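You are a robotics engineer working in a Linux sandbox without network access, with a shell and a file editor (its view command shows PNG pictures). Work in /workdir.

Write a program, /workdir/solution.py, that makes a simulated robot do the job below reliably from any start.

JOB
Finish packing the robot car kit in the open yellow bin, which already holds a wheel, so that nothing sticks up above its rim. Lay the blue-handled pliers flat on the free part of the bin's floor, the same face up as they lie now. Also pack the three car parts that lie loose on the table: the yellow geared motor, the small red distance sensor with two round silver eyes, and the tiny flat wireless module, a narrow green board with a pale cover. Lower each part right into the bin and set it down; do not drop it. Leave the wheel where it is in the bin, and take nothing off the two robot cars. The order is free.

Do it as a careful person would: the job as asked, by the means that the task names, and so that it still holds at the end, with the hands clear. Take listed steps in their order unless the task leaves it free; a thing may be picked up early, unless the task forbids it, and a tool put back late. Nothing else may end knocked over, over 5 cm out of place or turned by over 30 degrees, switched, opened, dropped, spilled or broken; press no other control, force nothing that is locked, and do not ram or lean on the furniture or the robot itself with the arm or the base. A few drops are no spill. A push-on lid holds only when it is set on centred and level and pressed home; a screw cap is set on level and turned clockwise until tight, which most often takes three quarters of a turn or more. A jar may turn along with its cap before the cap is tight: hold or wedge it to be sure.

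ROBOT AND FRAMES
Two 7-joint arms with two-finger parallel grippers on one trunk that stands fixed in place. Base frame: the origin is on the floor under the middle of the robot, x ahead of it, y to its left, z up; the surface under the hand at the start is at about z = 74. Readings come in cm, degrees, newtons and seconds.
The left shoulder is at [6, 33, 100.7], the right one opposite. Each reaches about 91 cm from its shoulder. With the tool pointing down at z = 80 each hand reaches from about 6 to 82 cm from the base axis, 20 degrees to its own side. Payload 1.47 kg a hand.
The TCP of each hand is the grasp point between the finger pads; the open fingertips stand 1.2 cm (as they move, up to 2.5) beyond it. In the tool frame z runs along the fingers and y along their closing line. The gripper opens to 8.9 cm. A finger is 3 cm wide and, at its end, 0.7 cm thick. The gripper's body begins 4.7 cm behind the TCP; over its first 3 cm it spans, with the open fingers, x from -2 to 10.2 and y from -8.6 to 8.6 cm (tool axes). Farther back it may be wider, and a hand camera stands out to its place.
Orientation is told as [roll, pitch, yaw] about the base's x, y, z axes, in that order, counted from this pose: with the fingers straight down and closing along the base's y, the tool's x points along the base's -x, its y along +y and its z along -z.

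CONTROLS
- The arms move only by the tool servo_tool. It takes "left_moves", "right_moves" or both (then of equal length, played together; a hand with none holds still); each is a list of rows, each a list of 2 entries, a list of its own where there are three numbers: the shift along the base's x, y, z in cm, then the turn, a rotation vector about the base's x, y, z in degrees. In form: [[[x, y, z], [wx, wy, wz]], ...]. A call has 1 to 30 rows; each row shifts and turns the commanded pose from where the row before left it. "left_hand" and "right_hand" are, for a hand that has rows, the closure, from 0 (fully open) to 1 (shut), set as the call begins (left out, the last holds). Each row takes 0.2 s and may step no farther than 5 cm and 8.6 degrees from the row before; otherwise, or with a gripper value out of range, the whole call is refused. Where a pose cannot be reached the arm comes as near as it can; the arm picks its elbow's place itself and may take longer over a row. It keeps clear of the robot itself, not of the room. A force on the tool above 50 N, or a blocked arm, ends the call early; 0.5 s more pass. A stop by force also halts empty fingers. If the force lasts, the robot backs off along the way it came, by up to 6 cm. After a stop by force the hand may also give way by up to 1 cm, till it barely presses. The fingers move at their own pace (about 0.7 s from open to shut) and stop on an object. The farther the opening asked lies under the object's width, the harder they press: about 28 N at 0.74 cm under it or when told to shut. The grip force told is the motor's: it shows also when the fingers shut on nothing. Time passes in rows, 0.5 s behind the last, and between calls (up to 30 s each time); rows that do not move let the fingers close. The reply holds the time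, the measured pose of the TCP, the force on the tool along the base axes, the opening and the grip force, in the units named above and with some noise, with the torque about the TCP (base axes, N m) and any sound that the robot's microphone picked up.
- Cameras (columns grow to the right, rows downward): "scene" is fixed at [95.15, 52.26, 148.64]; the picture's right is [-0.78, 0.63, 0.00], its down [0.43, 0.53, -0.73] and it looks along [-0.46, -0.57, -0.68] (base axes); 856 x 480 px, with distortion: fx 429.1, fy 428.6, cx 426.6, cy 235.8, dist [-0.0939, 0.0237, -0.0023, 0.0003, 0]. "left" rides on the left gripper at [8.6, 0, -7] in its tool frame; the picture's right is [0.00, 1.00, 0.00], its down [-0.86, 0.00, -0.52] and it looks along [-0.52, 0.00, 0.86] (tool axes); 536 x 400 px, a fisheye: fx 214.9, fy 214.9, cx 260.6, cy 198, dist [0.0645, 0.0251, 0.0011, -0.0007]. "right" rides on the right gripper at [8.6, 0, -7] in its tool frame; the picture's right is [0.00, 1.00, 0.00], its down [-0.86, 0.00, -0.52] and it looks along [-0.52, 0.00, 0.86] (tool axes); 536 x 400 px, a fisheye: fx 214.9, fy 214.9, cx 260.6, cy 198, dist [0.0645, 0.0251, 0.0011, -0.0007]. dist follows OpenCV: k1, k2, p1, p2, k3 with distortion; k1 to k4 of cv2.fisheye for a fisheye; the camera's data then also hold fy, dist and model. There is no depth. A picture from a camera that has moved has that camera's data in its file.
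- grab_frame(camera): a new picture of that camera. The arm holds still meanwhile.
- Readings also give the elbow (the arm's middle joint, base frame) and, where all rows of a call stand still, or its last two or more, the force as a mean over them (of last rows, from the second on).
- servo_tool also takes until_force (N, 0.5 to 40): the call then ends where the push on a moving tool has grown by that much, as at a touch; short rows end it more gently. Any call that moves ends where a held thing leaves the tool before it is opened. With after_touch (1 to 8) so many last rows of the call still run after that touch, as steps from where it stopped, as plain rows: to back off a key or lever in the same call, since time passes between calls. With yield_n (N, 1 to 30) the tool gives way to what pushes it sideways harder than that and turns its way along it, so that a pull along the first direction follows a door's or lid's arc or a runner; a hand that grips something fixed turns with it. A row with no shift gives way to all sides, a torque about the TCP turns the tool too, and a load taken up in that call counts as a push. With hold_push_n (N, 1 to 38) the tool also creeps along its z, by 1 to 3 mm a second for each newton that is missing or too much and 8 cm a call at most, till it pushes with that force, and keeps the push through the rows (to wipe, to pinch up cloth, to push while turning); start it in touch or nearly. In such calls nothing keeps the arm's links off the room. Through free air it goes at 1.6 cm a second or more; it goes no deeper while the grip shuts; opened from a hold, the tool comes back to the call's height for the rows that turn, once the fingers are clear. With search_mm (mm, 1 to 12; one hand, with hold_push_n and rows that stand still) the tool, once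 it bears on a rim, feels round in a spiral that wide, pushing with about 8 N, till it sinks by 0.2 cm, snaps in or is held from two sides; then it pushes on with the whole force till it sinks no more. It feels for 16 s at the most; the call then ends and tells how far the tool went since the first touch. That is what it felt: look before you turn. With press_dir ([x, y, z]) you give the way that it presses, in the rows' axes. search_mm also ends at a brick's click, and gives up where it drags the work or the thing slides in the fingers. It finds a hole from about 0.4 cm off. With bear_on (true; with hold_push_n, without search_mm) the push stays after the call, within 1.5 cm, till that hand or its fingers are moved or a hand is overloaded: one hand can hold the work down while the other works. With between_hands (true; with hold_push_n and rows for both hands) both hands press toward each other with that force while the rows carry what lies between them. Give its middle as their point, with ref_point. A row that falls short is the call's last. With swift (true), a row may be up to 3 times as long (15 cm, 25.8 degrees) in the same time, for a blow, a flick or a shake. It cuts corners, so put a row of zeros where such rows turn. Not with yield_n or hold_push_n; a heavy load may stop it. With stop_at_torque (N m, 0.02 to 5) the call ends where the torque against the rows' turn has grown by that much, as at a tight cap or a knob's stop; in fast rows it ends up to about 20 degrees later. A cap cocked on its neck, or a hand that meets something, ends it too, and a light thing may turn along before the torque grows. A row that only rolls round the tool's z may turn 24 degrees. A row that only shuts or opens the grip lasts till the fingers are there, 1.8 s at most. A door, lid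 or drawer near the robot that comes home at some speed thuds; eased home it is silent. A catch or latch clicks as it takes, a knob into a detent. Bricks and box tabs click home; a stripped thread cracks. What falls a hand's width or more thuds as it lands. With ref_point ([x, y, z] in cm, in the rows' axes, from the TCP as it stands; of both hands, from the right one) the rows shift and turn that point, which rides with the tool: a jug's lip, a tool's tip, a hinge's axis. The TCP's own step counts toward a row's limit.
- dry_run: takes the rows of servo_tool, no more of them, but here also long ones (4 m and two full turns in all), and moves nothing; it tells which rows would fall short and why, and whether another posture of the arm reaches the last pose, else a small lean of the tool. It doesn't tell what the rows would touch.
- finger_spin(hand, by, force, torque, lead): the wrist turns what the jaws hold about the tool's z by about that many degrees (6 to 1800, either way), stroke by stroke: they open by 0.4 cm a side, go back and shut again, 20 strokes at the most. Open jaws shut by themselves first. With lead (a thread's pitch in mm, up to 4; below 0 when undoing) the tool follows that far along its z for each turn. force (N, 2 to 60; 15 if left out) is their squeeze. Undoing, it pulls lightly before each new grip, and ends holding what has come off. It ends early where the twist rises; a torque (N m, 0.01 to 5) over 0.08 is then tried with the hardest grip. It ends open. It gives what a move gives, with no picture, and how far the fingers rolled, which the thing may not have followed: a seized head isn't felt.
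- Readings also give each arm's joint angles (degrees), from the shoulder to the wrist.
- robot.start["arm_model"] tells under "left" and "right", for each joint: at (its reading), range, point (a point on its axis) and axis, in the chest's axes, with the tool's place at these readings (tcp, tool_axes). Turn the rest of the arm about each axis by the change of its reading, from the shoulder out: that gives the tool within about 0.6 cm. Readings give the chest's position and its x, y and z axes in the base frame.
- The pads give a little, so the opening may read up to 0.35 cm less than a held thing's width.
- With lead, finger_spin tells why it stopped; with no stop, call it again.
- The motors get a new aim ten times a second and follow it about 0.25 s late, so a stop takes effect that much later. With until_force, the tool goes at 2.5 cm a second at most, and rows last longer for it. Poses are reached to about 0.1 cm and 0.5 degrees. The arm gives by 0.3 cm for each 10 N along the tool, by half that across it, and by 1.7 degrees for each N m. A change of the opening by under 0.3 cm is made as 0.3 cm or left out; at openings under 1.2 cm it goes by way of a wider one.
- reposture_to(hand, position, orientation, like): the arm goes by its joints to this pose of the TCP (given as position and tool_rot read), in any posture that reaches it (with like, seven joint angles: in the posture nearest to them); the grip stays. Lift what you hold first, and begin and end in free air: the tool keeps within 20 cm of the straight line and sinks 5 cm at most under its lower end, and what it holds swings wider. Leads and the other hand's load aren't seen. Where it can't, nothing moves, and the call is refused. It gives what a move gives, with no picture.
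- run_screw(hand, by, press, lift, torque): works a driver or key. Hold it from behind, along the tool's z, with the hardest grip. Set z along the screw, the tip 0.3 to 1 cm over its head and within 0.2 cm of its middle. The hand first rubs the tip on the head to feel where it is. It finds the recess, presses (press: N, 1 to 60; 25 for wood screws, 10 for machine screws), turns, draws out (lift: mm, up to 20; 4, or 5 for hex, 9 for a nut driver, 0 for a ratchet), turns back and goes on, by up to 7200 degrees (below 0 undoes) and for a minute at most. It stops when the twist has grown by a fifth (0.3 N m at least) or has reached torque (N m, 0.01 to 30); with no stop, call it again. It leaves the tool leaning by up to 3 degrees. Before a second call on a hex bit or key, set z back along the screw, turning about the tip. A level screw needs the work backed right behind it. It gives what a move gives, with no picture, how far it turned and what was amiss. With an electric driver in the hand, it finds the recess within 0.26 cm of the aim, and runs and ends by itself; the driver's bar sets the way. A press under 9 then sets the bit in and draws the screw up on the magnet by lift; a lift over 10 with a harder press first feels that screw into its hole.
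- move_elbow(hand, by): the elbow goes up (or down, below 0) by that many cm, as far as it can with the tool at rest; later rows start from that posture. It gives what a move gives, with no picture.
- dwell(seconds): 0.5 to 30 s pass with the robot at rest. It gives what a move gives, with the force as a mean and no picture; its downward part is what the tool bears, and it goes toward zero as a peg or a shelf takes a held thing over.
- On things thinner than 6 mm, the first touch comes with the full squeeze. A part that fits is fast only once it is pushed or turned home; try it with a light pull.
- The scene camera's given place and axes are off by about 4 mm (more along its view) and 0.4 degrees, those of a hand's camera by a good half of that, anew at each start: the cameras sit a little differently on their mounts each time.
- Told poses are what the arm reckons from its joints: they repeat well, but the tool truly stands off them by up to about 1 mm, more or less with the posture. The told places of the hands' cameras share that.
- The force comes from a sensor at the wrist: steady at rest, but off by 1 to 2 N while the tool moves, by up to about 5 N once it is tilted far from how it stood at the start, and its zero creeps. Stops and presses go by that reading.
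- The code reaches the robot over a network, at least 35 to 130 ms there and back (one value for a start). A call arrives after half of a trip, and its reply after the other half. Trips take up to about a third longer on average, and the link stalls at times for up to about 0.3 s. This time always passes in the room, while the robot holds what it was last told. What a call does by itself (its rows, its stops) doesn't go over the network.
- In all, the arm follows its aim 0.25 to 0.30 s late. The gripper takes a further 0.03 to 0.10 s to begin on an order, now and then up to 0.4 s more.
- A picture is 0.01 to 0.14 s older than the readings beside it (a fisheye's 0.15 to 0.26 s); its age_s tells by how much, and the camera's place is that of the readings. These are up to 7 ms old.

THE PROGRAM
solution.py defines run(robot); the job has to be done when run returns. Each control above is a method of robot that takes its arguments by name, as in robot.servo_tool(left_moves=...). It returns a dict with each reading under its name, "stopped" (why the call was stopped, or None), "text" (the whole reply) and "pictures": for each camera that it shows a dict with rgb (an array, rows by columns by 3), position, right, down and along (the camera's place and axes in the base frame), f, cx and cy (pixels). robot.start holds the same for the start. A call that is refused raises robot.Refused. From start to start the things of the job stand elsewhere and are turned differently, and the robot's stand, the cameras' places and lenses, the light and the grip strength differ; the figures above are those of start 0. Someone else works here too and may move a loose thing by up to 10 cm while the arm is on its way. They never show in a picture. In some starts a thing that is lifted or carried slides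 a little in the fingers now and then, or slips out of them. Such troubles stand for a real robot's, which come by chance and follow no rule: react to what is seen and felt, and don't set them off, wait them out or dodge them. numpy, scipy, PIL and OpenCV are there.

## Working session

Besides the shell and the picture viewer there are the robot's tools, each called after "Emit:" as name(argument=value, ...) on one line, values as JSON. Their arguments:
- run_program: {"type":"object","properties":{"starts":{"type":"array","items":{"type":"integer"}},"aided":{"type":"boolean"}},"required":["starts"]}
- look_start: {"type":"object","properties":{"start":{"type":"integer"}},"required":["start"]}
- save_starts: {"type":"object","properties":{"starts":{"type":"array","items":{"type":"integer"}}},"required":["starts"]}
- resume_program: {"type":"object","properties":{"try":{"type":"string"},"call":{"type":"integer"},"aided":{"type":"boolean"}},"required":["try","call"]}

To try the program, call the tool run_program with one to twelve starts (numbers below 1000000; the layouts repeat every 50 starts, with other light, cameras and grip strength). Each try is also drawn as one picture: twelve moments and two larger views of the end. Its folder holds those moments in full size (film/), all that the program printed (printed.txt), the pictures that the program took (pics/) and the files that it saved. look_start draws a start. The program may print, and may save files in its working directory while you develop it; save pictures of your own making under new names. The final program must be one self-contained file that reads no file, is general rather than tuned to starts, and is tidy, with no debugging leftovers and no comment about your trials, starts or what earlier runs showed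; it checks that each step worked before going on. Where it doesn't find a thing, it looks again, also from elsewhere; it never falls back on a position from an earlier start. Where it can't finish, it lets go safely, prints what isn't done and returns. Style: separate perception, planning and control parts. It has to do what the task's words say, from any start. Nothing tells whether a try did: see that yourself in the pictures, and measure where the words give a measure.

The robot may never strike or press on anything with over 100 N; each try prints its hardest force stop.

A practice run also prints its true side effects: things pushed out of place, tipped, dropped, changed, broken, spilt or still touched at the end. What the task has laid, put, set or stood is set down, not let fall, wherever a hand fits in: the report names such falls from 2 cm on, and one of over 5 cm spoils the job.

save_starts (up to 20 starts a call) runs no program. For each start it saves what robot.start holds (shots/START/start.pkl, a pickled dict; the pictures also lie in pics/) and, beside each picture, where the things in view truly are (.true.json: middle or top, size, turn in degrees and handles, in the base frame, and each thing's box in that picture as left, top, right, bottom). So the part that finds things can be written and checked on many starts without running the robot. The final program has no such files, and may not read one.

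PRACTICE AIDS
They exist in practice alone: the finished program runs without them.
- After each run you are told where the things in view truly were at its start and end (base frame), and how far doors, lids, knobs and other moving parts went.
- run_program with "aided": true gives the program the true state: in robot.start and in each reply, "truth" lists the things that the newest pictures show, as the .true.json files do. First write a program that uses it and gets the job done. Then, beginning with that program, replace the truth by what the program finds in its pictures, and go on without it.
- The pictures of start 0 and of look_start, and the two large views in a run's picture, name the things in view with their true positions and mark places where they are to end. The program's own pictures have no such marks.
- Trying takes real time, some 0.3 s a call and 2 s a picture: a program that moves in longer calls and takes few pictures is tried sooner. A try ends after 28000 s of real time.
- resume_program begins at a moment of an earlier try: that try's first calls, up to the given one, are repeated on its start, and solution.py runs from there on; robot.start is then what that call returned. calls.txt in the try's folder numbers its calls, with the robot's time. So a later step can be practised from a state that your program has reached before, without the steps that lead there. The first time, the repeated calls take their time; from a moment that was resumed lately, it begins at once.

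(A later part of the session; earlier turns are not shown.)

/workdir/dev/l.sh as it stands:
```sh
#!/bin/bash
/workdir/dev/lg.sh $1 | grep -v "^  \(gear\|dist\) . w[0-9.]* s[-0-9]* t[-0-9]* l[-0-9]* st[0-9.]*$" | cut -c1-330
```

Emit:
run_program(starts=[251,178,187,265,257,121,129,76], aided=true)

```text
start 251: the program ran to its end; ended at 552 s after 284 calls; force stops 0; side effects: none; picture: runs/045_start251/film.png
truly, at the start (base frame, cm): pliers middle [55.8, 16.2, 74.8], turned 180.0 degrees; parts bin top [31.0, 15.0, 74.4], turned 0.0 degrees; wireless module middle [79.6, 14.2, 74.3], turned 12.0 degrees; parts bin middle [31.0, 15.0, 80.2], turned 0.0 degrees; geared motor middle [37.5, -11.6, 75.1], turned 157.0 degrees; distance sensor middle [61.4, 0.4, 74.9], turned 161.0 degrees; empty tape core middle [48.5, -10.5, 74.9], turned -90.0 degrees; spare wheel middle [34.4, 20.5, 75.6], turned -90.0 degrees; tester plunger middle [52.5, -17.3, 75.9], slid to -0.0 (shut 0.0, open 0.8); insulating tape middle [54.0, -4.0, 74.9], turned -90.0 degrees; battery tester middle [52.5, -21.5, 75.3], turned -90.0 degrees; marker pen middle [48.0, 31.0, 74.9], turned -70.0 degrees; jumper wire middle [77.1, -7.5, 86.1]
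truly, at the end (base frame, cm): pliers middle [27.4, 13.2, 75.2], turned -85.0 degrees; parts bin top [31.0, 15.0, 74.4], turned 0.0 degrees; wireless module middle [33.0, 6.8, 74.7], turned 74.0 degrees; parts bin middle [31.0, 15.0, 80.2], turned 0.0 degrees; geared motor middle [34.1, 14.0, 75.5], turned -90.0 degrees; distance sensor middle [34.6, 10.7, 75.3], turned -4.0 degrees; sponge middle [38.5, -59.0, 75.6]; cross screwdriver middle [47.5, 48.0, 75.5], turned -78.0 degrees; alkaline battery middle [50.5, -45.4, 75.1], turned 0.0 degrees; rechargeable battery middle [50.5, -40.0, 75.1], turned 0.0 degrees; alkaline battery middle [51.1, -42.7, 75.1], turned 0.0 degrees; blue battery tray middle [50.5, -40.0, 75.1], turned -90.0 degrees; rechargeable battery middle [51.1, -37.3, 75.1], turned 0.0 degrees; spare wheel middle [34.4, 20.5, 75.6], turned -90.0 degrees; rechargeable battery middle [50.5, -34.6, 75.1], turned 0.0 degrees; marker pen middle [48.0, 31.0, 74.9], turned -70.0 degrees
truly, parts that move: tester plunger slides from 0 (shut) to 8 (open) mm: -0 at the start, -0 to -0 on the way, -0 at the end; test wheel turns from 0 (shut) to 360 (open) degrees: -0 at the start, -0 to -0 on the way, -0 at the end; voltage dial turns from 0 (shut) to 270 (open) degrees: 0 at the start, 0 to 0 on the way, 0 at the end; supply switch turns from -12 (shut) to 12 (open) degrees: -12 at the start, -12 to -12 on the way, -12 at the end; station switch turns from -12 (shut) to 12 (open) degrees: -12 at the start, -12 to -12 on the way, -12 at the end; temperature dial turns from 0 (shut) to 270 (open) degrees: 0 at the start, 0 to 0 on the way, 0 at the end; run button slides from 0 (shut) to 2 (open) mm: -0 at the start, -0 to -0 on the way, -0 at the end;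 caster wheel turns from 0 (shut) to 360 (open) degrees: 2.8 at the start, -0 to 2.8 on the way, -0 at the end

start 178: the program ran to its end; ended at 1009 s after 543 calls; force stops 0; side effects: none; picture: runs/045_start178/film.png
truly, at the start (base frame, cm): pliers middle [50.8, 11.9, 74.8], turned -20.0 degrees; parts bin top [31.0, 15.0, 74.4], turned 0.0 degrees; wireless module middle [81.0, 13.6, 74.3], turned -91.0 degrees; parts bin middle [31.0, 15.0, 80.2], turned 0.0 degrees; geared motor middle [28.2, -22.1, 75.1], turned 11.0 degrees; distance sensor middle [64.0, 11.7, 74.9], turned 145.0 degrees; spare wheel middle [34.4, 20.5, 75.6], turned -90.0 degrees; marker pen middle [48.0, 31.0, 74.9], turned -70.0 degrees; cross screwdriver middle [47.5, 48.0, 75.5], turned -78.0 degrees; empty tape core middle [48.5, -10.5, 74.9], turned -90.0 degrees; tester plunger middle [52.5, -17.3, 75.9], slid to -0.0 (shut 0.0, open 0.8); insulating tape middle [54.0, -4.0, 74.9], turned -90.0 degrees
truly, at the end (base frame, cm): pliers middle [27.1, 13.3, 75.2], turned -85.0 degrees; parts bin top [31.0, 15.0, 74.4], turned 0.0 degrees; wireless module middle [33.0, 7.0, 74.7], turned -104.0 degrees; parts bin middle [31.0, 15.0, 80.2], turned 0.0 degrees; geared motor middle [34.1, 14.3, 75.5], turned -91.0 degrees; distance sensor middle [34.4, 10.8, 75.3], turned -4.0 degrees; sponge middle [38.5, -59.0, 75.6]; cross screwdriver middle [47.5, 48.0, 75.5], turned -78.0 degrees; alkaline battery middle [50.5, -45.4, 75.1], turned 0.0 degrees; rechargeable battery middle [50.5, -40.0, 75.1], turned 0.0 degrees; alkaline battery middle [51.1, -42.7, 75.1], turned 0.0 degrees; blue battery tray middle [50.5, -40.0, 75.1], turned -90.0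 degrees; rechargeable battery middle [51.1, -37.3, 75.1], turned 0.0 degrees; spare wheel middle [34.4, 20.5, 75.6], turned -90.0 degrees; rechargeable battery middle [50.5, -34.6, 75.1], turned 0.0 degrees; marker pen middle [48.0, 31.0, 74.9], turned -70.0 degrees
truly, parts that move: tester plunger slides from 0 (shut) to 8 (open) mm: -0 at the start, -0 to -0 on the way, -0 at the end; test wheel turns from 0 (shut) to 360 (open) degrees: -0 at the start, -0 to -0 on the way, -0 at the end; voltage dial turns from 0 (shut) to 270 (open) degrees: 0 at the start, 0 to 0 on the way, 0 at the end; supply switch turns from -12 (shut) to 12 (open) degrees: -12 at the start, -12 to -12 on the way, -12 at the end; station switch turns from -12 (shut) to 12 (open) degrees: -12 at the start, -12 to -12 on the way, -12 at the end; run button slides from 0 (shut) to 2 (open) mm: -0 at the start, -0 to -0 on the way, -0 at the end; caster wheel turns from 0 (shut) to 360 (open) degrees: 2.8 at the start, -78.7 to 2.9 on the way, -78.6 at the end; drive wheel turns from 0 (shut) to 360 (open) degrees: -0 at the start, -0 to -0 on the way, -0 at the end

start 187: the program ran to its end; ended at 783 s after 408 calls; force stops 0; side effects: none; picture: runs/045_start187/film.png
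truly, at the start (base frame, cm): pliers middle [55.9, 9.6, 74.8], turned -85.0 degrees; parts bin top [31.0, -5.0, 74.4], turned 0.0 degrees; wireless module middle [84.8, 4.0, 74.3], turned 28.0 degrees; parts bin middle [31.0, -5.0, 80.2], turned 0.0 degrees; geared motor middle [45.8, -22.5, 75.1], turned -58.0 degrees; distance sensor middle [64.9, -23.4, 74.9], turned 157.0 degrees; empty tape core middle [48.5, -30.5, 74.9], turned -90.0 degrees; tester plunger middle [52.5, -37.3, 75.9], slid to -0.0 (shut 0.0, open 0.8); insulating tape middle [54.0, -24.0, 74.9], turned -90.0 degrees; battery tester middle [52.5, -41.5, 75.3], turned -90.0 degrees; spare wheel middle [34.4, 0.5, 75.6], turned -90.0 degrees; marker pen middle [48.0, 11.0, 74.9], turned -70.0 degrees; cross screwdriver middle [47.5, 28.0, 75.5], turned -78.0 degrees; rechargeable battery middle [50.5, -54.6, 75.1], turned 0.0 degrees; jumper wire middle [77.1, -27.5, 86.1]
truly, at the end (base frame, cm): pliers middle [27.3, -6.4, 75.2], turned -85.0 degrees; parts bin top [31.0, -5.0, 74.4], turned 0.0 degrees; wireless module middle [34.4, -12.8, 74.7], turned -159.0 degrees; parts bin middle [31.0, -5.0, 80.2], turned 0.0 degrees; geared motor middle [34.5, -6.2, 75.5], turned 146.0 degrees; distance sensor middle [32.4, -12.5, 75.5], turned 70.0 degrees; rechargeable battery middle [50.5, -54.6, 75.1], turned 0.0 degrees; tester plunger middle [52.5, -37.3, 75.9], slid to -0.0 (shut 0.0, open 0.8); cross screwdriver middle [47.5, 28.0, 75.5], turned -78.0 degrees; alkaline battery middle [53.0, 45.5, 75.1], turned -12.0 degrees; battery tester middle [52.5, -41.5, 75.3], turned -90.0 degrees; empty tape core middle [48.5, -30.5, 74.9], turned -90.0 degrees; grey recycling tray middle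 [52.5, 44.0, 75.1], turned -90.0 degrees; rechargeable battery middle [51.1, -57.3, 75.1], turned 0.0 degrees; rechargeable battery middle [50.5, -60.0, 75.1], turned 0.0 degrees; blue battery tray middle [50.5, -60.0, 75.1], turned -90.0 degrees
truly, parts that move: tester plunger slides from 0 (shut) to 8 (open) mm: -0 at the start, -0 to -0 on the way, -0 at the end; kitchen scale tare button slides from 0 (shut) to 2 (open) mm: -0 at the start, -0 to -0 on the way, -0 at the end; test wheel turns from 0 (shut) to 360 (open) degrees: -0 at the start, -0 to -0 on the way, -0 at the end; upload button slides from 0 (shut) to 1 (open) mm: -0 at the start, -0 to -0 on the way, -0 at the end; drive wheel turns from 0 (shut) to 360 (open) degrees: -0 at the start, -0 to -0 on the way, -0 at the end

start 265: the program ran to its end; ended at 561 s after 260 calls; force stops 0; side effects: none; picture: runs/045_start265/film.png
truly, at the start (base frame, cm): pliers middle [52.2, 9.1, 74.8], turned -49.0 degrees; parts bin top [31.0, 15.0, 74.4], turned 0.0 degrees; wireless module middle [81.4, 11.9, 74.3], turned 153.0 degrees; parts bin middle [31.0, 15.0, 80.2], turned 0.0 degrees; geared motor middle [29.4, -20.4, 75.1], turned -42.0 degrees; distance sensor middle [62.3, -4.3, 74.9], turned 109.0 degrees; spare wheel middle [34.4, 20.5, 75.6], turned -90.0 degrees; marker pen middle [48.0, 31.0, 74.9], turned -70.0 degrees; empty tape core middle [48.5, -10.5, 74.9], turned -90.0 degrees; tester plunger middle [52.5, -17.3, 75.9], slid to -0.0 (shut 0.0, open 0.8); battery tester middle [52.5, -21.5, 75.3], turned -90.0 degrees; insulating tape middle [54.0, -4.0, 74.9], turned -90.0 degrees; cross screwdriver middle [47.5, 48.0, 75.5], turned -78.0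 degrees; rechargeable battery middle [50.5, -34.6, 75.1], turned 0.0 degrees; rechargeable battery middle [51.1, -37.3, 75.1], turned 0.0 degrees
truly, at the end (base frame, cm): pliers middle [27.3, 13.2, 75.2], turned -85.0 degrees; parts bin top [31.0, 15.0, 74.4], turned 0.0 degrees; wireless module middle [34.3, 7.1, 74.7], turned -109.0 degrees; parts bin middle [31.0, 15.0, 80.2], turned 0.0 degrees; geared motor middle [34.3, 13.8, 75.5], turned 138.0 degrees; distance sensor middle [33.4, 7.8, 75.6], turned 57.0 degrees; sponge middle [38.5, -59.0, 75.6]; cross screwdriver middle [47.5, 48.0, 75.5], turned -78.0 degrees; alkaline battery middle [50.5, -45.4, 75.1], turned 0.0 degrees; rechargeable battery middle [50.5, -40.0, 75.1], turned 0.0 degrees; alkaline battery middle [51.1, -42.7, 75.1], turned 0.0 degrees; blue battery tray middle [50.5, -40.0, 75.1], turned -90.0 degrees; rechargeable battery middle [51.1, -37.3, 75.1], turned 0.0 degrees; spare wheel middle [34.4, 20.5, 75.6], turned -90.0 degrees; rechargeable battery middle [50.5, -34.6, 75.1], turned 0.0 degrees; marker pen middle [48.0, 31.0, 74.9], turned -70.0 degrees
truly, parts that move: tester plunger slides from 0 (shut) to 8 (open) mm: -0 at the start, -0 to -0 on the way, -0 at the end; test wheel turns from 0 (shut) to 360 (open) degrees: -0 at the start, -0 to -0 on the way, -0 at the end; voltage dial turns from 0 (shut) to 270 (open) degrees: 0 at the start, 0 to 0 on the way, 0 at the end; supply switch turns from -12 (shut) to 12 (open) degrees: -12 at the start, -12 to -12 on the way, -12 at the end; station switch turns from -12 (shut) to 12 (open) degrees: -12 at the start, -12 to -12 on the way, -12 at the end; run button slides from 0 (shut) to 2 (open) mm: -0 at the start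, -0 to -0 on the way, -0 at the end; caster wheel turns from 0 (shut) to 360 (open) degrees: 2.8 at the start, 2.8 to 2.8 on the way, 2.8 at the end; drive wheel turns from 0 (shut) to 360 (open) degrees: -0 at the start, -0 to -0 on the way, -0 at the end

start 257: the program ran to its end; ended at 722 s after 402 calls; force stops 0; side effects: none; picture: runs/045_start257/film.png
truly, at the start (base frame, cm): pliers middle [54.6, 12.1, 74.8], turned -1.0 degrees; parts bin top [31.0, 15.0, 74.4], turned 0.0 degrees; wireless module middle [75.8, 18.4, 74.3], turned 10.0 degrees; parts bin middle [31.0, 15.0, 80.2], turned 0.0 degrees; geared motor middle [35.1, -17.1, 75.1], turned -50.0 degrees; distance sensor middle [61.5, -14.4, 74.9], turned -67.0 degrees; spare wheel middle [34.4, 20.5, 75.6], turned -90.0 degrees; marker pen middle [48.0, 31.0, 74.9], turned -70.0 degrees; empty tape core middle [48.5, -10.5, 74.9], turned -90.0 degrees; tester plunger middle [52.5, -17.3, 75.9], slid to -0.0 (shut 0.0, open 0.8); cross screwdriver middle [47.5, 48.0, 75.5], turned -78.0 degrees; insulating tape middle [54.0, -4.0, 74.9], turned -90.0 degrees; battery tester middle [52.5, -21.5, 75.3], turned -90.0 degrees
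truly, at the end (base frame, cm): pliers middle [27.5, 13.4, 75.2], turned -85.0 degrees; parts bin top [31.0, 15.0, 74.4], turned 0.0 degrees; parts bin middle [31.0, 15.0, 80.2], turned 0.0 degrees; geared motor middle [33.9, 14.3, 75.5], turned -136.0 degrees; sponge middle [38.5, -59.0, 75.6]; cross screwdriver middle [47.5, 48.0, 75.5], turned -78.0 degrees; alkaline battery middle [50.5, -45.4, 75.1], turned 0.0 degrees; rechargeable battery middle [50.5, -40.0, 75.1], turned 0.0 degrees; alkaline battery middle [51.1, -42.7, 75.1], turned 0.0 degrees; blue battery tray middle [50.5, -40.0, 75.1], turned -90.0 degrees; rechargeable battery middle [51.1, -37.3, 75.1], turned 0.0 degrees; spare wheel middle [34.4, 20.5, 75.6], turned -90.0 degrees; rechargeable battery middle [50.5, -34.6, 75.1], turned 0.0 degrees; marker pen middle [48.0, 31.0, 74.9], turned -70.0 degrees; kitchen scale tare button middle [27.4, 73.5, 75.9], slid to -0.0 (shut 0.0, open 0.2)
truly, parts that move: tester plunger slides from 0 (shut) to 8 (open) mm: -0 at the start, -0 to -0 on the way, -0 at the end; test wheel turns from 0 (shut) to 360 (open) degrees: -0 at the start, -0 to -0 on the way, -0 at the end; voltage dial turns from 0 (shut) to 270 (open) degrees: 0 at the start, 0 to 0 on the way, 0 at the end; supply switch turns from -12 (shut) to 12 (open) degrees: -12 at the start, -12 to -12 on the way, -12 at the end; station switch turns from -12 (shut) to 12 (open) degrees: -12 at the start, -12 to -12 on the way, -12 at the end; temperature dial turns from 0 (shut) to 270 (open) degrees: 0 at the start, 0 to 0 on the way, 0 at the end; upload button slides from 0 (shut) to 1 (open) mm: -0 at the start, -0 to -0 on the way, -0 at the end; drive wheel turns from 0 (shut) to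 360 (open) degrees: -0 at the start, -0 to -0 on the way, -0 at the end

start 121: the program ran to its end; ended at 552 s after 264 calls; force stops 0; side effects: none; picture: runs/045_start121/film.png
truly, at the start (base frame, cm): pliers middle [55.5, 16.7, 74.8], turned 21.0 degrees; parts bin top [31.0, 15.0, 74.4], turned 0.0 degrees; wireless module middle [81.7, 10.1, 74.3], turned 23.0 degrees; parts bin middle [31.0, 15.0, 80.2], turned 0.0 degrees; geared motor middle [36.7, -29.0, 75.1], turned -165.0 degrees; distance sensor middle [61.9, -0.8, 74.9], turned 144.0 degrees; spare wheel middle [34.4, 20.5, 75.6], turned -90.0 degrees; marker pen middle [48.0, 31.0, 74.9], turned -70.0 degrees; empty tape core middle [48.5, -10.5, 74.9], turned -90.0 degrees; insulating tape middle [54.0, -4.0, 74.9], turned -90.0 degrees; tester plunger middle [52.5, -17.3, 75.9], slid to -0.0 (shut 0.0, open 0.8)
truly, at the end (base frame, cm): pliers middle [27.5, 13.3, 75.2], turned -85.0 degrees; parts bin top [31.1, 14.9, 74.4], turned 0.0 degrees; wireless module middle [33.0, 7.0, 74.7], turned 75.0 degrees; parts bin middle [31.1, 14.9, 80.2], turned 0.0 degrees; geared motor middle [34.3, 14.2, 75.5], turned -90.0 degrees; distance sensor middle [34.7, 10.8, 75.3], turned -4.0 degrees; sponge middle [38.5, -59.0, 75.6]; cross screwdriver middle [47.5, 48.0, 75.5], turned -78.0 degrees; alkaline battery middle [50.5, -45.4, 75.1], turned 0.0 degrees; rechargeable battery middle [50.5, -40.0, 75.1], turned 0.0 degrees; alkaline battery middle [51.1, -42.7, 75.1], turned 0.0 degrees; blue battery tray middle [50.5, -40.0, 75.1], turned -90.0 degrees; rechargeable battery middle [51.1, -37.3, 75.1], turned 0.0 degrees; spare wheel middle [34.5, 20.4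, 75.6], turned -90.0 degrees; rechargeable battery middle [50.5, -34.6, 75.1], turned 0.0 degrees; marker pen middle [48.0, 31.0, 74.9], turned -70.0 degrees
truly, parts that move: tester plunger slides from 0 (shut) to 8 (open) mm: -0 at the start, -0 to -0 on the way, -0 at the end; test wheel turns from 0 (shut) to 360 (open) degrees: -0 at the start, -0 to -0 on the way, -0 at the end; voltage dial turns from 0 (shut) to 270 (open) degrees: 0 at the start, 0 to 0 on the way, 0 at the end; supply switch turns from -12 (shut) to 12 (open) degrees: -12 at the start, -12 to -12 on the way, -12 at the end; station switch turns from -12 (shut) to 12 (open) degrees: -12 at the start, -12 to -12 on the way, -12 at the end; temperature dial turns from 0 (shut) to 270 (open) degrees: 0 at the start, 0 to 0 on the way, 0 at the end; run button slides from 0 (shut) to 2 (open) mm: -0 at the start, -0 to -0 on the way, -0 at the end; drive wheel turns from 0 (shut) to 360 (open) degrees: -0 at the start, -0 to -0 on the way, -0 at the end

start 129: the program ran to its end; ended at 1143 s after 559 calls; force stops 0; side effects: none; picture: runs/045_start129/film.png
truly, at the start (base frame, cm): pliers middle [60.0, 8.4, 74.8], turned 41.0 degrees; parts bin top [41.0, 15.0, 74.4], turned 0.0 degrees; wireless module middle [88.4, 6.0, 74.3], turned -72.0 degrees; parts bin middle [41.0, 15.0, 80.2], turned 0.0 degrees; geared motor middle [36.3, -10.0, 75.1], turned 5.0 degrees; distance sensor middle [71.5, -9.1, 74.9], turned -63.0 degrees; spare wheel middle [44.4, 20.5, 75.6], turned -90.0 degrees; marker pen middle [58.0, 31.0, 74.9], turned -70.0 degrees
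truly, at the end (base frame, cm): pliers middle [37.0, 13.4, 75.2], turned -85.0 degrees; parts bin top [41.0, 15.0, 74.4], turned 0.0 degrees; wireless module middle [44.2, 6.9, 74.7], turned 12.0 degrees; parts bin middle [41.0, 15.0, 80.2], turned 0.0 degrees; geared motor middle [44.3, 14.4, 75.5], turned 89.0 degrees; distance sensor middle [44.7, 10.9, 75.3], turned -4.0 degrees; sponge middle [48.5, -59.0, 75.6]
truly, parts that move: tester plunger slides from 0 (shut) to 8 (open) mm: -0 at the start, -0 to -0 on the way, -0 at the end; test wheel turns from 0 (shut) to 360 (open) degrees: -0 at the start, -0 to -0 on the way, -0 at the end; voltage dial turns from 0 (shut) to 270 (open) degrees: 0 at the start, 0 to 0 on the way, 0 at the end; supply switch turns from -12 (shut) to 12 (open) degrees: -12 at the start, -12 to -12 on the way, -12 at the end; upload button slides from 0 (shut) to 1 (open) mm: -0 at the start, -0 to -0 on the way, -0 at the end; drive wheel turns from 0 (shut) to 360 (open) degrees: -0 at the start, -0 to -0 on the way, -0 at the end; sprung charger contact slides from 0 (shut) to 3 (open) mm: -0 at the start, -0 to -0 on the way, -0 at the end; caster fork turns from 0 (shut) to 360 (open) degrees: 0 at the start, 0 to 0 on the way, 0 at the end

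start 76: the program ran to its end; ended at 728 s after 340 calls; force stops 0; side effects: none; picture: runs/045_start76/film.png
truly, at the start (base frame, cm): pliers middle [65.2, 1.8, 74.8], turned -86.0 degrees; parts bin top [51.0, 5.0, 74.4], turned 0.0 degrees; wireless module middle [83.7, -3.9, 74.3], turned -76.0 degrees; parts bin middle [51.0, 5.0, 80.2], turned 0.0 degrees; geared motor middle [42.0, -11.9, 75.1], turned -90.0 degrees; distance sensor middle [88.0, 5.0, 74.9], turned 75.0 degrees; spare wheel middle [54.4, 10.5, 75.6], turned -90.0 degrees
truly, at the end (base frame, cm): pliers middle [47.4, 3.8, 75.2], turned -83.0 degrees; parts bin top [51.1, 5.2, 74.4], turned 0.0 degrees; wireless module middle [55.0, -3.0, 74.7], turned 178.0 degrees; parts bin middle [51.1, 5.2, 80.2], turned 0.0 degrees; geared motor middle [54.4, 4.1, 75.5], turned -130.0 degrees; distance sensor middle [53.4, -0.2, 75.3], turned -17.0 degrees; kitchen scale tare button middle [47.4, 63.5, 75.9], slid to -0.0 (shut 0.0, open 0.2)
truly, parts that move: kitchen scale tare button slides from 0 (shut) to 2 (open) mm: -0 at the start, -0 to -0 on the way, -0 at the end; tester plunger slides from 0 (shut) to 8 (open) mm: -0 at the start, -0 to -0 on the way, -0 at the end; test wheel turns from 0 (shut) to 360 (open) degrees: -0 at the start, -0 to -0 on the way, -0 at the end; drive wheel turns from 0 (shut) to 360 (open) degrees: -0 at the start, -0 to -0 on the way, -0 at the end; upload button slides from 0 (shut) to 1 (open) mm: -0 at the start, -0 to -0 on the way, -0 at the end; caster wheel turns from 0 (shut) to 360 (open) degrees: 2.8 at the start, 2.8 to 2.8 on the way, 2.8 at the end
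```

```bash
cd /workdir && dev/l.sh 045; grep -h "pushes" runs/045*/log.txt | cut -c1-250
```

```text
== 045_start121 [552|264]
  dist r w1.6 s0 t10 l0 st0.40 c#21:0.83 low-0.06 ok:True c#24:0.92 !! RAKE l u-3 tilt 17 Pull [-10, 18, 13, 10, 6] from [81.9 10.3] to [64.2 13.4] !! car moved max 0.2 end 0.2 low-0.02 search #27-29 0.82 [64.77 13.43]
  wire l w1.6 s0 t0 l0 st0.17 c#30:0.85 low-0.11 ok:True search #33-35 0.91 [53.86 15.93]
  plie l w1.44 s0 t10 l0 st0.08 c#36:0.90 low-0.07 ok:True
  gear r w1.83 s0 t0 l0 st0.00 c#39:0.78 low0.24 ok:True !! Everything is packed.
== 045_start129 [1143|559]
  dist r w1.6 s0 t0 l0 st0.05 search #12-33 0.75 [88.6   5.77]
  dist r w1.6 s0 t10 l0 st0.08 c#43:0.89 low-0.12 ok:True c#46:0.89 !! RAKE l u-3 tilt -12 Pull [-40, 15, 18, 6, 6] from [88.6  5.8] to [77.1 15.4] <reposture_to was refused: it found no way there; nothing mov in carry @205> !! car moved max 0.0 end 0.0 low0.02 search #57-59 0.91 [59.72  9.93] c#60:0.89 !! RAKE l u-3 tilt -12 Pu
  plie l w1.44 s0 t-10 l0 st0.08 c#75:0.91 low0.02 !! LAID READY 1 30 -5 0.00 [67.23  9.82] search #86-88 0.92 [67.52  9.9 ] c#89:0.92 !! RAKE l u-3 tilt 12 Pull [-5, 15, 18, 6, 6] from [88.6  5.8] to [73.7  7.1] !! car moved max 0.0 end 0.0 low-0.01 search #92-94 0.75 [74.27  7.38]
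  wire l w1.6 s0 t10 l0 st0.08 c#95:0.86 low-0.18 ok:True search #98-100 0.92 [64.47 12.74]
  plie l w1.44 s0 t10 l0 st0.08 c#101:0.93 low-0.08 ok:True
  gear r w1.83 s0 t10 l0 st0.08 c#104:0.81 low-0.01 ok:True !! Everything is packed.
== 045_start178 [1009|543]
  dist l w1.6 s0 t10 l0 st0.39 c#22:0.80 low-0.13 ok:True c#25:0.93 !! RAKE l u-3 tilt -2 Pull [-5, 18, 13, 12, 6] from [81.2 13.9] to [63.2 15.5] <they push the clutter along in  @144> !! car moved max 1.8 end 1.8 low0.04 search #28-30 0.67 [81.   13.67] search #42-44 0.91 [52.5 12.8] c#45:0.92 !! RAKE l u-3 tilt 12 Sweep [20, 
  wire l w1.6 s0 t-30 l0 st3.56 <the hand has no room there in close_in @333> search #70-72 0.90 [52.42 12.68] c#73:0.92 !! RAKE l u-3 tilt 2 Pull [50, 12, 18, 6, 6] from [75.9 21.7] to [68.2 12.5] !! car moved max 1.8 end 1.8 low-0.02 search #76-78 0.80 [68.64 12.69]
  wire l w1.6 s0 t0 l0 st0.00 c#79:0.77 low-0.11 ok:True search #82-84 0.91 [52.37 12.52]
  plie l w1.44 s0 t10 l0 st0.08 c#85:0.94 low-0.07 ok:True
  gear r w1.83 s0 t10 l-10 st0.86 c#88:0.81 low0.11 ok:True !! Everything is packed.
== 045_start187 [782|408]
  dist r w1.6 s0 t-10 l0 st0.48 search #15-35 0.62 [85.11  3.79] c#43:0.93 !! RAKE l u-6 tilt 34 Pull [-20, 18, 13, 16, 6] from [85.1  3.8] to [68.2  9.9] !! car moved max 0.3 end 0.2 low0.00 search #46-48 0.83 [68.27  9.61]
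  wire l w1.6 s0 t10 l0 st0.39 c#49:0.86 low-0.18 ok:True search #52-54 0.75 [58.04 12.48]
  plie l w1.44 s0 t10 l0 st0.08 c#55:0.77 low-0.09 ok:True
  gear r w1.83 s0 t0 l0 st0.48 c#58:0.77 <the fingers closed to 0.0 cm in pinch @325> search #59-61 0.76 [ 52.54 -18.28]
  gear r w1.83 s0 t20 l0 st2.54 c#68:0.84 low-0.04 ok:True
  dist r w1.6 s0 t-10 l0 st0.36 c#71:0.81 low-0.28 ok:True !! Everything is packed.
== 045_start251 [552|284]
  dist l w1.6 s0 t10 l0 st0.32 c#23:0.77 low-0.15 ok:True c#26:0.88 !! RAKE l u-3 tilt -13 Sweep [30, 15, -1, 6.2, 60, 6, 6] from [79.8 14.3] to [65.6 18.3] !! car moved max 0.1 end 0.1 low0.03 search #29-31 0.81 [68.6  21.87]
  wire l w1.6 s-15 t0 l0 st1.14 c#32:0.77 low-0.10 ok:True search #35-37 0.92 [53.88 14.44]
  plie l w1.44 s0 t10 l0 st0.08 c#38:0.94 low-0.06 ok:True
  gear r w1.83 s0 t0 l0 st0.00 c#41:0.85 low0.18 ok:True !! Everything is packed.
== 045_start257 [722|402]
  dist r w1.6 s0 t10 l0 st0.40 search #12-32 0.72 [76.24 18.81] c#45:0.91 !! RAKE l u-3 tilt 7 Sweep [10, 15, -1, 6.2, 60, 7, 6] from [76.2 18.8] to [64.7 27.8] !! car moved max 0.0 end 0.0 low0.12 search #48-50 0.85 [66.05 28.77]
  wire l w1.6 s0 t0 l0 st0.04 c#51:0.81 low-0.18 ok:True search #54-56 0.93 [61.66 20.18]
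  plie l w1.44 s0 t10 l0 st0.08 c#57:0.93 low-0.08 ok:True
  gear l w1.83 s0 t20 l0 st0.32 c#60:0.86 <the fingers closed to 0.0 cm in pinch @337> search #61-63 0.75 [34.44 -7.68]
  gear r w1.83 s0 t20 l0 st0.32 c#64:0.83 low0.15 ok:True
  dist r w1.6 s0 t10 l0 st0.38 c#67:0.88 low-0.14 ok:True !! Everything is packed.
== 045_start265 [561|260]
  dist r w1.6 s0 t10 l0 st0.46 c#22:0.89 !! RAKE l u-3 tilt -3 Pull [15, 15, 18, 7, 6] from [81.5 12. ] to [67.   8.1] !! car moved max 0.0 end 0.0 low0.02 search #25-27 0.75 [68.01  7.86]
  wire l w1.6 s0 t-10 l0 st0.12 c#28:0.60 !! load corrected by [-0.43 -0.46  0.25] 28.954284299391972 low-0.18 ok:True search #31-33 0.90 [52.33  9.64]
  plie l w1.44 s0 t10 l0 st0.08 c#34:0.93 low-0.08 ok:True
  gear r w1.83 s0 t20 l0 st0.63 c#37:0.88 low-0.05 ok:True
  dist r w1.6 s0 t10 l0 st0.36 c#40:0.79 low-0.40 ok:True !! Everything is packed.
== 045_start76 [728|340]
  wire r w3.8 s0 t40 l0 st2.08 <it does not lie as it did in close_in @111> c#30:0.81 !! RAKE l u-3 tilt 22 Sweep [0, 12, -1, 5.2, 60, 6, 6] from [87.7  4.9] to [78.1 12.6] HELD(#31 w 1.36 err [0.28 2.33 1.36] -24 tilt 18/11) !! car moved max 0.0 end 0.0 HELD(#32 w 1.36 err [-2.08  0.52  0.59] -26 tilt 6/11) low0.21 search #33-3
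  dist l w1.6 s0 t10 l10 st0.41 search #36-38 0.83 [80.14 -9.68]
  wire r w1.6 s-15 t20 l0 st2.10 c#45:0.89 low-0.18 ok:True search #48-50 0.74 [68.97  3.47]
  plie l w1.44 s0 t10 l0 st0.08 c#51:0.76 low-0.08 ok:True
  gear r w1.83 s0 t20 l-10 st1.02 c#54:0.80 low0.04 ok:True
  dist l w1.6 s0 t0 l10 st0.33 c#57:0.81 HELD(#58 w 1.36 err [ 0.14 -0.12 -0.2 ] 179 tilt 17/16) low-0.04 ok:True !! Everything is packed.
[322|158] pushes [0.  0.  0.  0.  0.  0.  0.  0.  0.  0.  0.  0.  0.  0.  0.  0.  0.2]
[413|205] pushes []
[576|276] pushes []
[914|451] pushes [0. 0. 0. 0. 0. 0. 0. 0. 0. 0. 0.]
[314|146] pushes [0.  0.  0.  0.  0.  0.  0.  0.  0.  0.6 1.2 1.8]
[527|290] pushes [1.8 1.8 1.8 1.8 1.8 1.8 1.8 1.8 1.8 1.8 1.8 1.8 1.8 1.8 1.8 1.8 1.8 1.8 1.8 1.8 1.8 1.8 1.8 1.7 1.7 1.7]
[784|437] pushes [1.8 1.8 1.8 1.8 1.8 1.8 1.8 1.8 1.8 1.8 1.8]
[394|235] pushes [0.  0.  0.  0.  0.  0.  0.  0.  0.  0.  0.  0.  0.  0.  0.  0.  0.  0.  0.  0.  0.  0.  0.  0.  0.  0.3 0.1]
[319|178] pushes [0.1 0.1 0.1 0.1 0.1 0.1 0.1 0.1 0.1 0.1 0.1 0.1 0.1 0.1 0.1 0.1 0.1 0.1 0.1 0.1 0.1 0.1 0.1 0.1 0.1 0.1]
[380|247] pushes [0. 0. 0. 0. 0. 0. 0. 0. 0. 0. 0. 0. 0. 0. 0. 0. 0. 0. 0. 0. 0. 0. 0. 0. 0. 0. 0.]
[240|126] pushes [0. 0. 0. 0. 0. 0. 0. 0. 0. 0. 0. 0. 0.]
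[346|177] pushes [0. 0. 0. 0. 0. 0. 0. 0. 0. 0. 0. 0. 0. 0. 0. 0. 0. 0. 0. 0. 0. 0. 0.]
```

```bash
cd /workdir && grep -v "measure_bin\|carry w\|  held" runs/045_start178/log.txt | cut -c1-220 | sed -n 1,60p; echo; grep -v "measure_bin\|  held" runs/045_start129/log.txt | cut -c1-260 | sed -n 8,40p
```

```text
[ 44|38] survey [31.03 15.04] -0.1 true [31.0, 15.0] 0.0 wheel [3.5  5.25] wire 0.67 [81.15 13.94] | plie 0.91 [51.25 12.68] | gear 0.73 [ 28.19 -21.92] | dist 0.86 [64.17 11.78]
[ 44|38] plan geared right site [0.5  0.   1.83] flip 1 skew 0 tilt 10 lean -10 play 1.0 strain 0.86 cost 1.63 lvl 0.4 -> [ 3.25 -1.25] [180.  10.  -5.]
[ 44|38] plan distan left site [0.  0.  1.6] flip 1 skew 0 tilt 10 lean 0 play 1.0 strain 0.39 cost 0.95 lvl 0.4 -> [ 3.5 -4. ] [180.  10.   5.]
[150|78] plan distan left site [0.  0.  1.6] flip 1 skew 0 tilt 10 lean 0 play 1.0 strain 0.39 cost 0.90 lvl 0.4 -> [ 3.5 -4. ] [180.  10.   5.]
[186|84] close_in #22 0.80 err [-0.37  0.12  0.  ] 1 tilt 17/17
[200|90] pinch w 1.55 held [-0.14  0.    1.95]
[225|97] lower True early -0.13 at [ 3.5  -4.    3.45] [180.  10.   5.] F [0.  0.2 0.3] w 1.55
[237|104] confirm #24 True err [ 0.15 -0.06  0.  ] -1 tilt 17/17 at [ 3.59 -4.33  1.3 ] bin [30.96 15.08] -0.1 true [31.0, 15.0] 0.0
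[272|109] close_in #25 0.93 err [-0.02  0.01  0.  ] 0 tilt 1/0
[284|115] pinch w 1.45 held [ 3.17 -1.58  2.64]
[284|115] !! RAKE l u-3 tilt -2 Pull [-5, 18, 13, 12, 6] from [81.2 13.9] to [63.2 15.5]
[288|118] measure_load err [-0.09 -0.08  0.16] -1 tilt 18/19
[308|144]   setback they push the clutter along in 
[314|146] pushes [0.  0.  0.  0.  0.  0.  0.  0.  0.  0.6 1.2 1.8]
[314|147] !! car moved max 1.8 end 1.8
[315|149] !! pliers: they push the clutter along
[326|153] lower True early 0.04 at [17.36 -3.49  2.94] [165.  11. -10.] F [ 0.1  0.3 -1.9] w 1.45
[329|155] put_on_table 
[329|155] let_go 
[340|166] search #28-30 0.67 [81.   13.67]
[441|221] search #42-44 0.91 [52.5 12.8]
[469|226] close_in #45 0.92 err [ 0.04 -0.07  0.  ] -1 tilt 1/0
[482|232] pinch w 1.40 held [2.87 1.6  3.36]
[482|232] !! RAKE l u-3 tilt 12 Sweep [20, 15, -1, 6.2, 60, 6, 6] from [81.  13.7] to [67.5 19.8]
[488|235] measure_load err [ 0.02 -0.07 -0.1 ] 1 tilt 11/11
[527|290] pushes [1.8 1.8 1.8 1.8 1.8 1.8 1.8 1.8 1.8 1.8 1.8 1.8 1.8 1.8 1.8 1.8 1.8 1.8 1.8 1.8 1.8 1.8 1.8 1.7 1.7 1.7]
[527|291] !! car moved max 1.8 end 1.7
[541|297] lower True early 0.05 at [18.74  1.21  3.07] [160.  21.  11.] F [ 0.   0.5 -1.7] w 1.40
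[544|299] put_on_table 
[544|299] let_go 
[559|310] search #48-50 0.75 [75.57 21.81]
[592|328] plan wirele left site [1.15 0.   1.6 ] flip 1 skew 0 tilt -30 lean 0 play 1.0 strain 3.56 cost 5.43 lvl 0.4 -> [ 1.25 -7.25] [-110.  -20.   20.]
[607|333]   setback the hand has no room there in close_in
[607|333] !! wireless module: the hand has no room there
[716|395] search #70-72 0.90 [52.42 12.68]
[733|400] close_in #73 0.92 err [ 0.04 -0.07  0.  ] 0 tilt 1/0
[745|406] pinch w 1.40 held [2.85 1.6  3.33]
[745|406] !! RAKE l u-3 tilt 2 Pull [50, 12, 18, 6, 6] from [75.9 21.7] to [68.2 12.5]
[752|409] measure_load err [-0.09 -0.08 -0.22] 2 tilt 22/23
[784|437] pushes [1.8 1.8 1.8 1.8 1.8 1.8 1.8 1.8 1.8 1.8 1.8]
[784|438] !! car moved max 1.8 end 1.8
[797|444] lower True early -0.02 at [18.98  1.27  3.07] [157.  21.  11.] F [ 0.3  0.  -1.1] w 1.40
[800|446] put_on_table 
[800|446] let_go 
[815|457] search #76-78 0.80 [68.64 12.69]
[815|457] plan wirele left site [0.  0.  1.6] flip 1 skew 0 tilt 0 lean 0 play 1.0 strain 0.00 cost 1.37 lvl 0.4 -> [ 1.5 -7.5] [ 60.   0. -15.]
[835|462] close_in #79 0.77 err [ 0.07 -0.09 -0.05] -0 tilt 0/0
[848|468] pinch w 1.60 held [0.05 0.   2.43]
[870|475] lower True early -0.11 at [ 1.5  -7.5   3.28] [ 60.   0. -15.] F [ 0.4 -0.1  1. ] w 1.60
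[882|482] confirm #81 True err [ 0.11 -0.06 -0.05] -2 tilt 0/0 at [ 2.11 -7.99  0.65] bin [31.01 14.94] -0.1 true [31.0, 15.0] 0.0
[890|491] search #82-84 0.91 [52.37 12.52]
[890|491] plan pliers left site [-2.    1.92  1.44] flip 1 skew 0 tilt 10 lean 0 play 0.6 strain 0.08 cost 1.41 lvl 0.4 -> [-1.    0.75] [90. 10. 10.]
[902|496] close_in #85 0.94 err [-0.05 -0.02  0.  ] -1 tilt 1/0
[914|502] pinch w 1.52 held [1.94 1.72 2.4 ]
[934|509] lower True early -0.07 at [-1.    0.75  3.38] [90. 10. 10.] F [ 0.1 -0.3 -1. ] w 1.52
[945|516] confirm #87 True err [ 0.2  -0.14  0.  ] 0 tilt 1/0 at [-2.9 -1.8  1.2] bin [30.98 15.02] -0.2 true [31.0, 15.0] 0.0
[945|516] plan geared right site [0.5  0.   1.83] flip 1 skew 0 tilt 10 lean -10 play 1.0 strain 0.86 cost 2.18 lvl 0.4 -> [ 3.5  -0.75] [180.  10.  -5.]
[962|522] close_in #88 0.81 err [-0.16  0.13  0.  ] 1 tilt 0/0
[974|528] pinch w 1.95 held [-0.66 -0.    2.14]
[995|535] lower True early 0.11 at [ 3.5  -0.75  3.72] [180.  10.   0.] F [ 0.1 -0.5  0.7] w 1.95

[336|178] carry w 1.57 q [ 42.  24.  12.  95. -18.  61.  63.] elbow z 125
[353|184] lower True early -0.12 at [ 3.5  -4.    3.49] [180.  10.   5.] F [0.5 0.1 0.7] w 1.57
[365|191] confirm #45 True err [ 0.42 -0.01  0.  ] -0 tilt 17/17 at [ 3.98 -4.19  1.3 ] bin [41.06 15.1 ] -0.3 true [41.0, 15.0] 0.0
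[396|197] close_in #46 0.89 err [-0.14 -0.11  0.  ] 1 tilt 1/0
[409|203] pinch w 1.41 held [-2.24  1.6   3.82]
[409|203] !! RAKE l u-3 tilt -12 Pull [-40, 15, 18, 6, 6] from [88.6  5.8] to [77.1 15.4]
[413|205]   setback reposture_to was refused: it found no way there; nothing mov in carry
[413|205] pushes []
[413|206] !! car moved max 0.0 end 0.0
[414|208] !! pliers: reposture_to was refused: it found no way there; nothing moved
[419|209] carry w 1.41 q [ 37.  40.   1.  90. -37.  63. -76.] elbow z 120
[426|212] lower True early 0.02 at [17.52 -9.43  3.11] [ 41. -30.  11.] F [-0.2 -0.1 -1.3] w 1.41
[429|214] put_on_table 
[429|214] let_go 
[522|263] search #57-59 0.91 [59.72  9.93]
[559|268] close_in #60 0.89 err [ 0.07 -0.03  0.  ] 1 tilt 1/0
[572|274] pinch w 1.41 held [-2.16  1.59  3.82]
[572|274] !! RAKE l u-3 tilt -12 Pull [-40, 15, 18, 6, 6] from [88.6  5.8] to [77.1 15.4]
[576|276]   setback reposture_to was refused: it found no way there; nothing mov in carry
[576|276] pushes []
[576|277] !! car moved max 0.0 end 0.0
[577|279] !! pliers: reposture_to was refused: it found no way there; nothing moved
[582|280] carry w 1.41 q [ 37.  40.   1.  89. -36.  64. -76.] elbow z 120
[589|283] lower True early 0.02 at [17.7  -9.42  3.11] [ 43. -30.  12.] F [-0.2 -0.4 -1.6] w 1.41
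[592|285] put_on_table 
[592|285] let_go 
[687|339] search #72-74 0.90 [59.63  9.83]
[687|339] plan pliers left site [-2.   -1.92  1.44] flip -1 skew 0 tilt -10 lean 0 play 0.6 strain 0.08 cost 1.50 lvl 0.4 -> [-0.75 -3.  ] [ 90. -10.  10.]
[725|344] close_in #75 0.91 err [ 0.06 -0.06  0.  ] 0 tilt 1/0
[738|350] pinch w 1.54 held [-2.04  1.71  2.43]
[742|351] carry w 1.54 q [  20.   40.    9.   88.  -26.   50. -137.] elbow z 120
[750|354] lower True early 0.02 at [23.8  -7.3   2.94] [ -1. -11.  10.] F [-0.1 -0.6 -1. ] w 1.54
[752|356] put_on_table 
```

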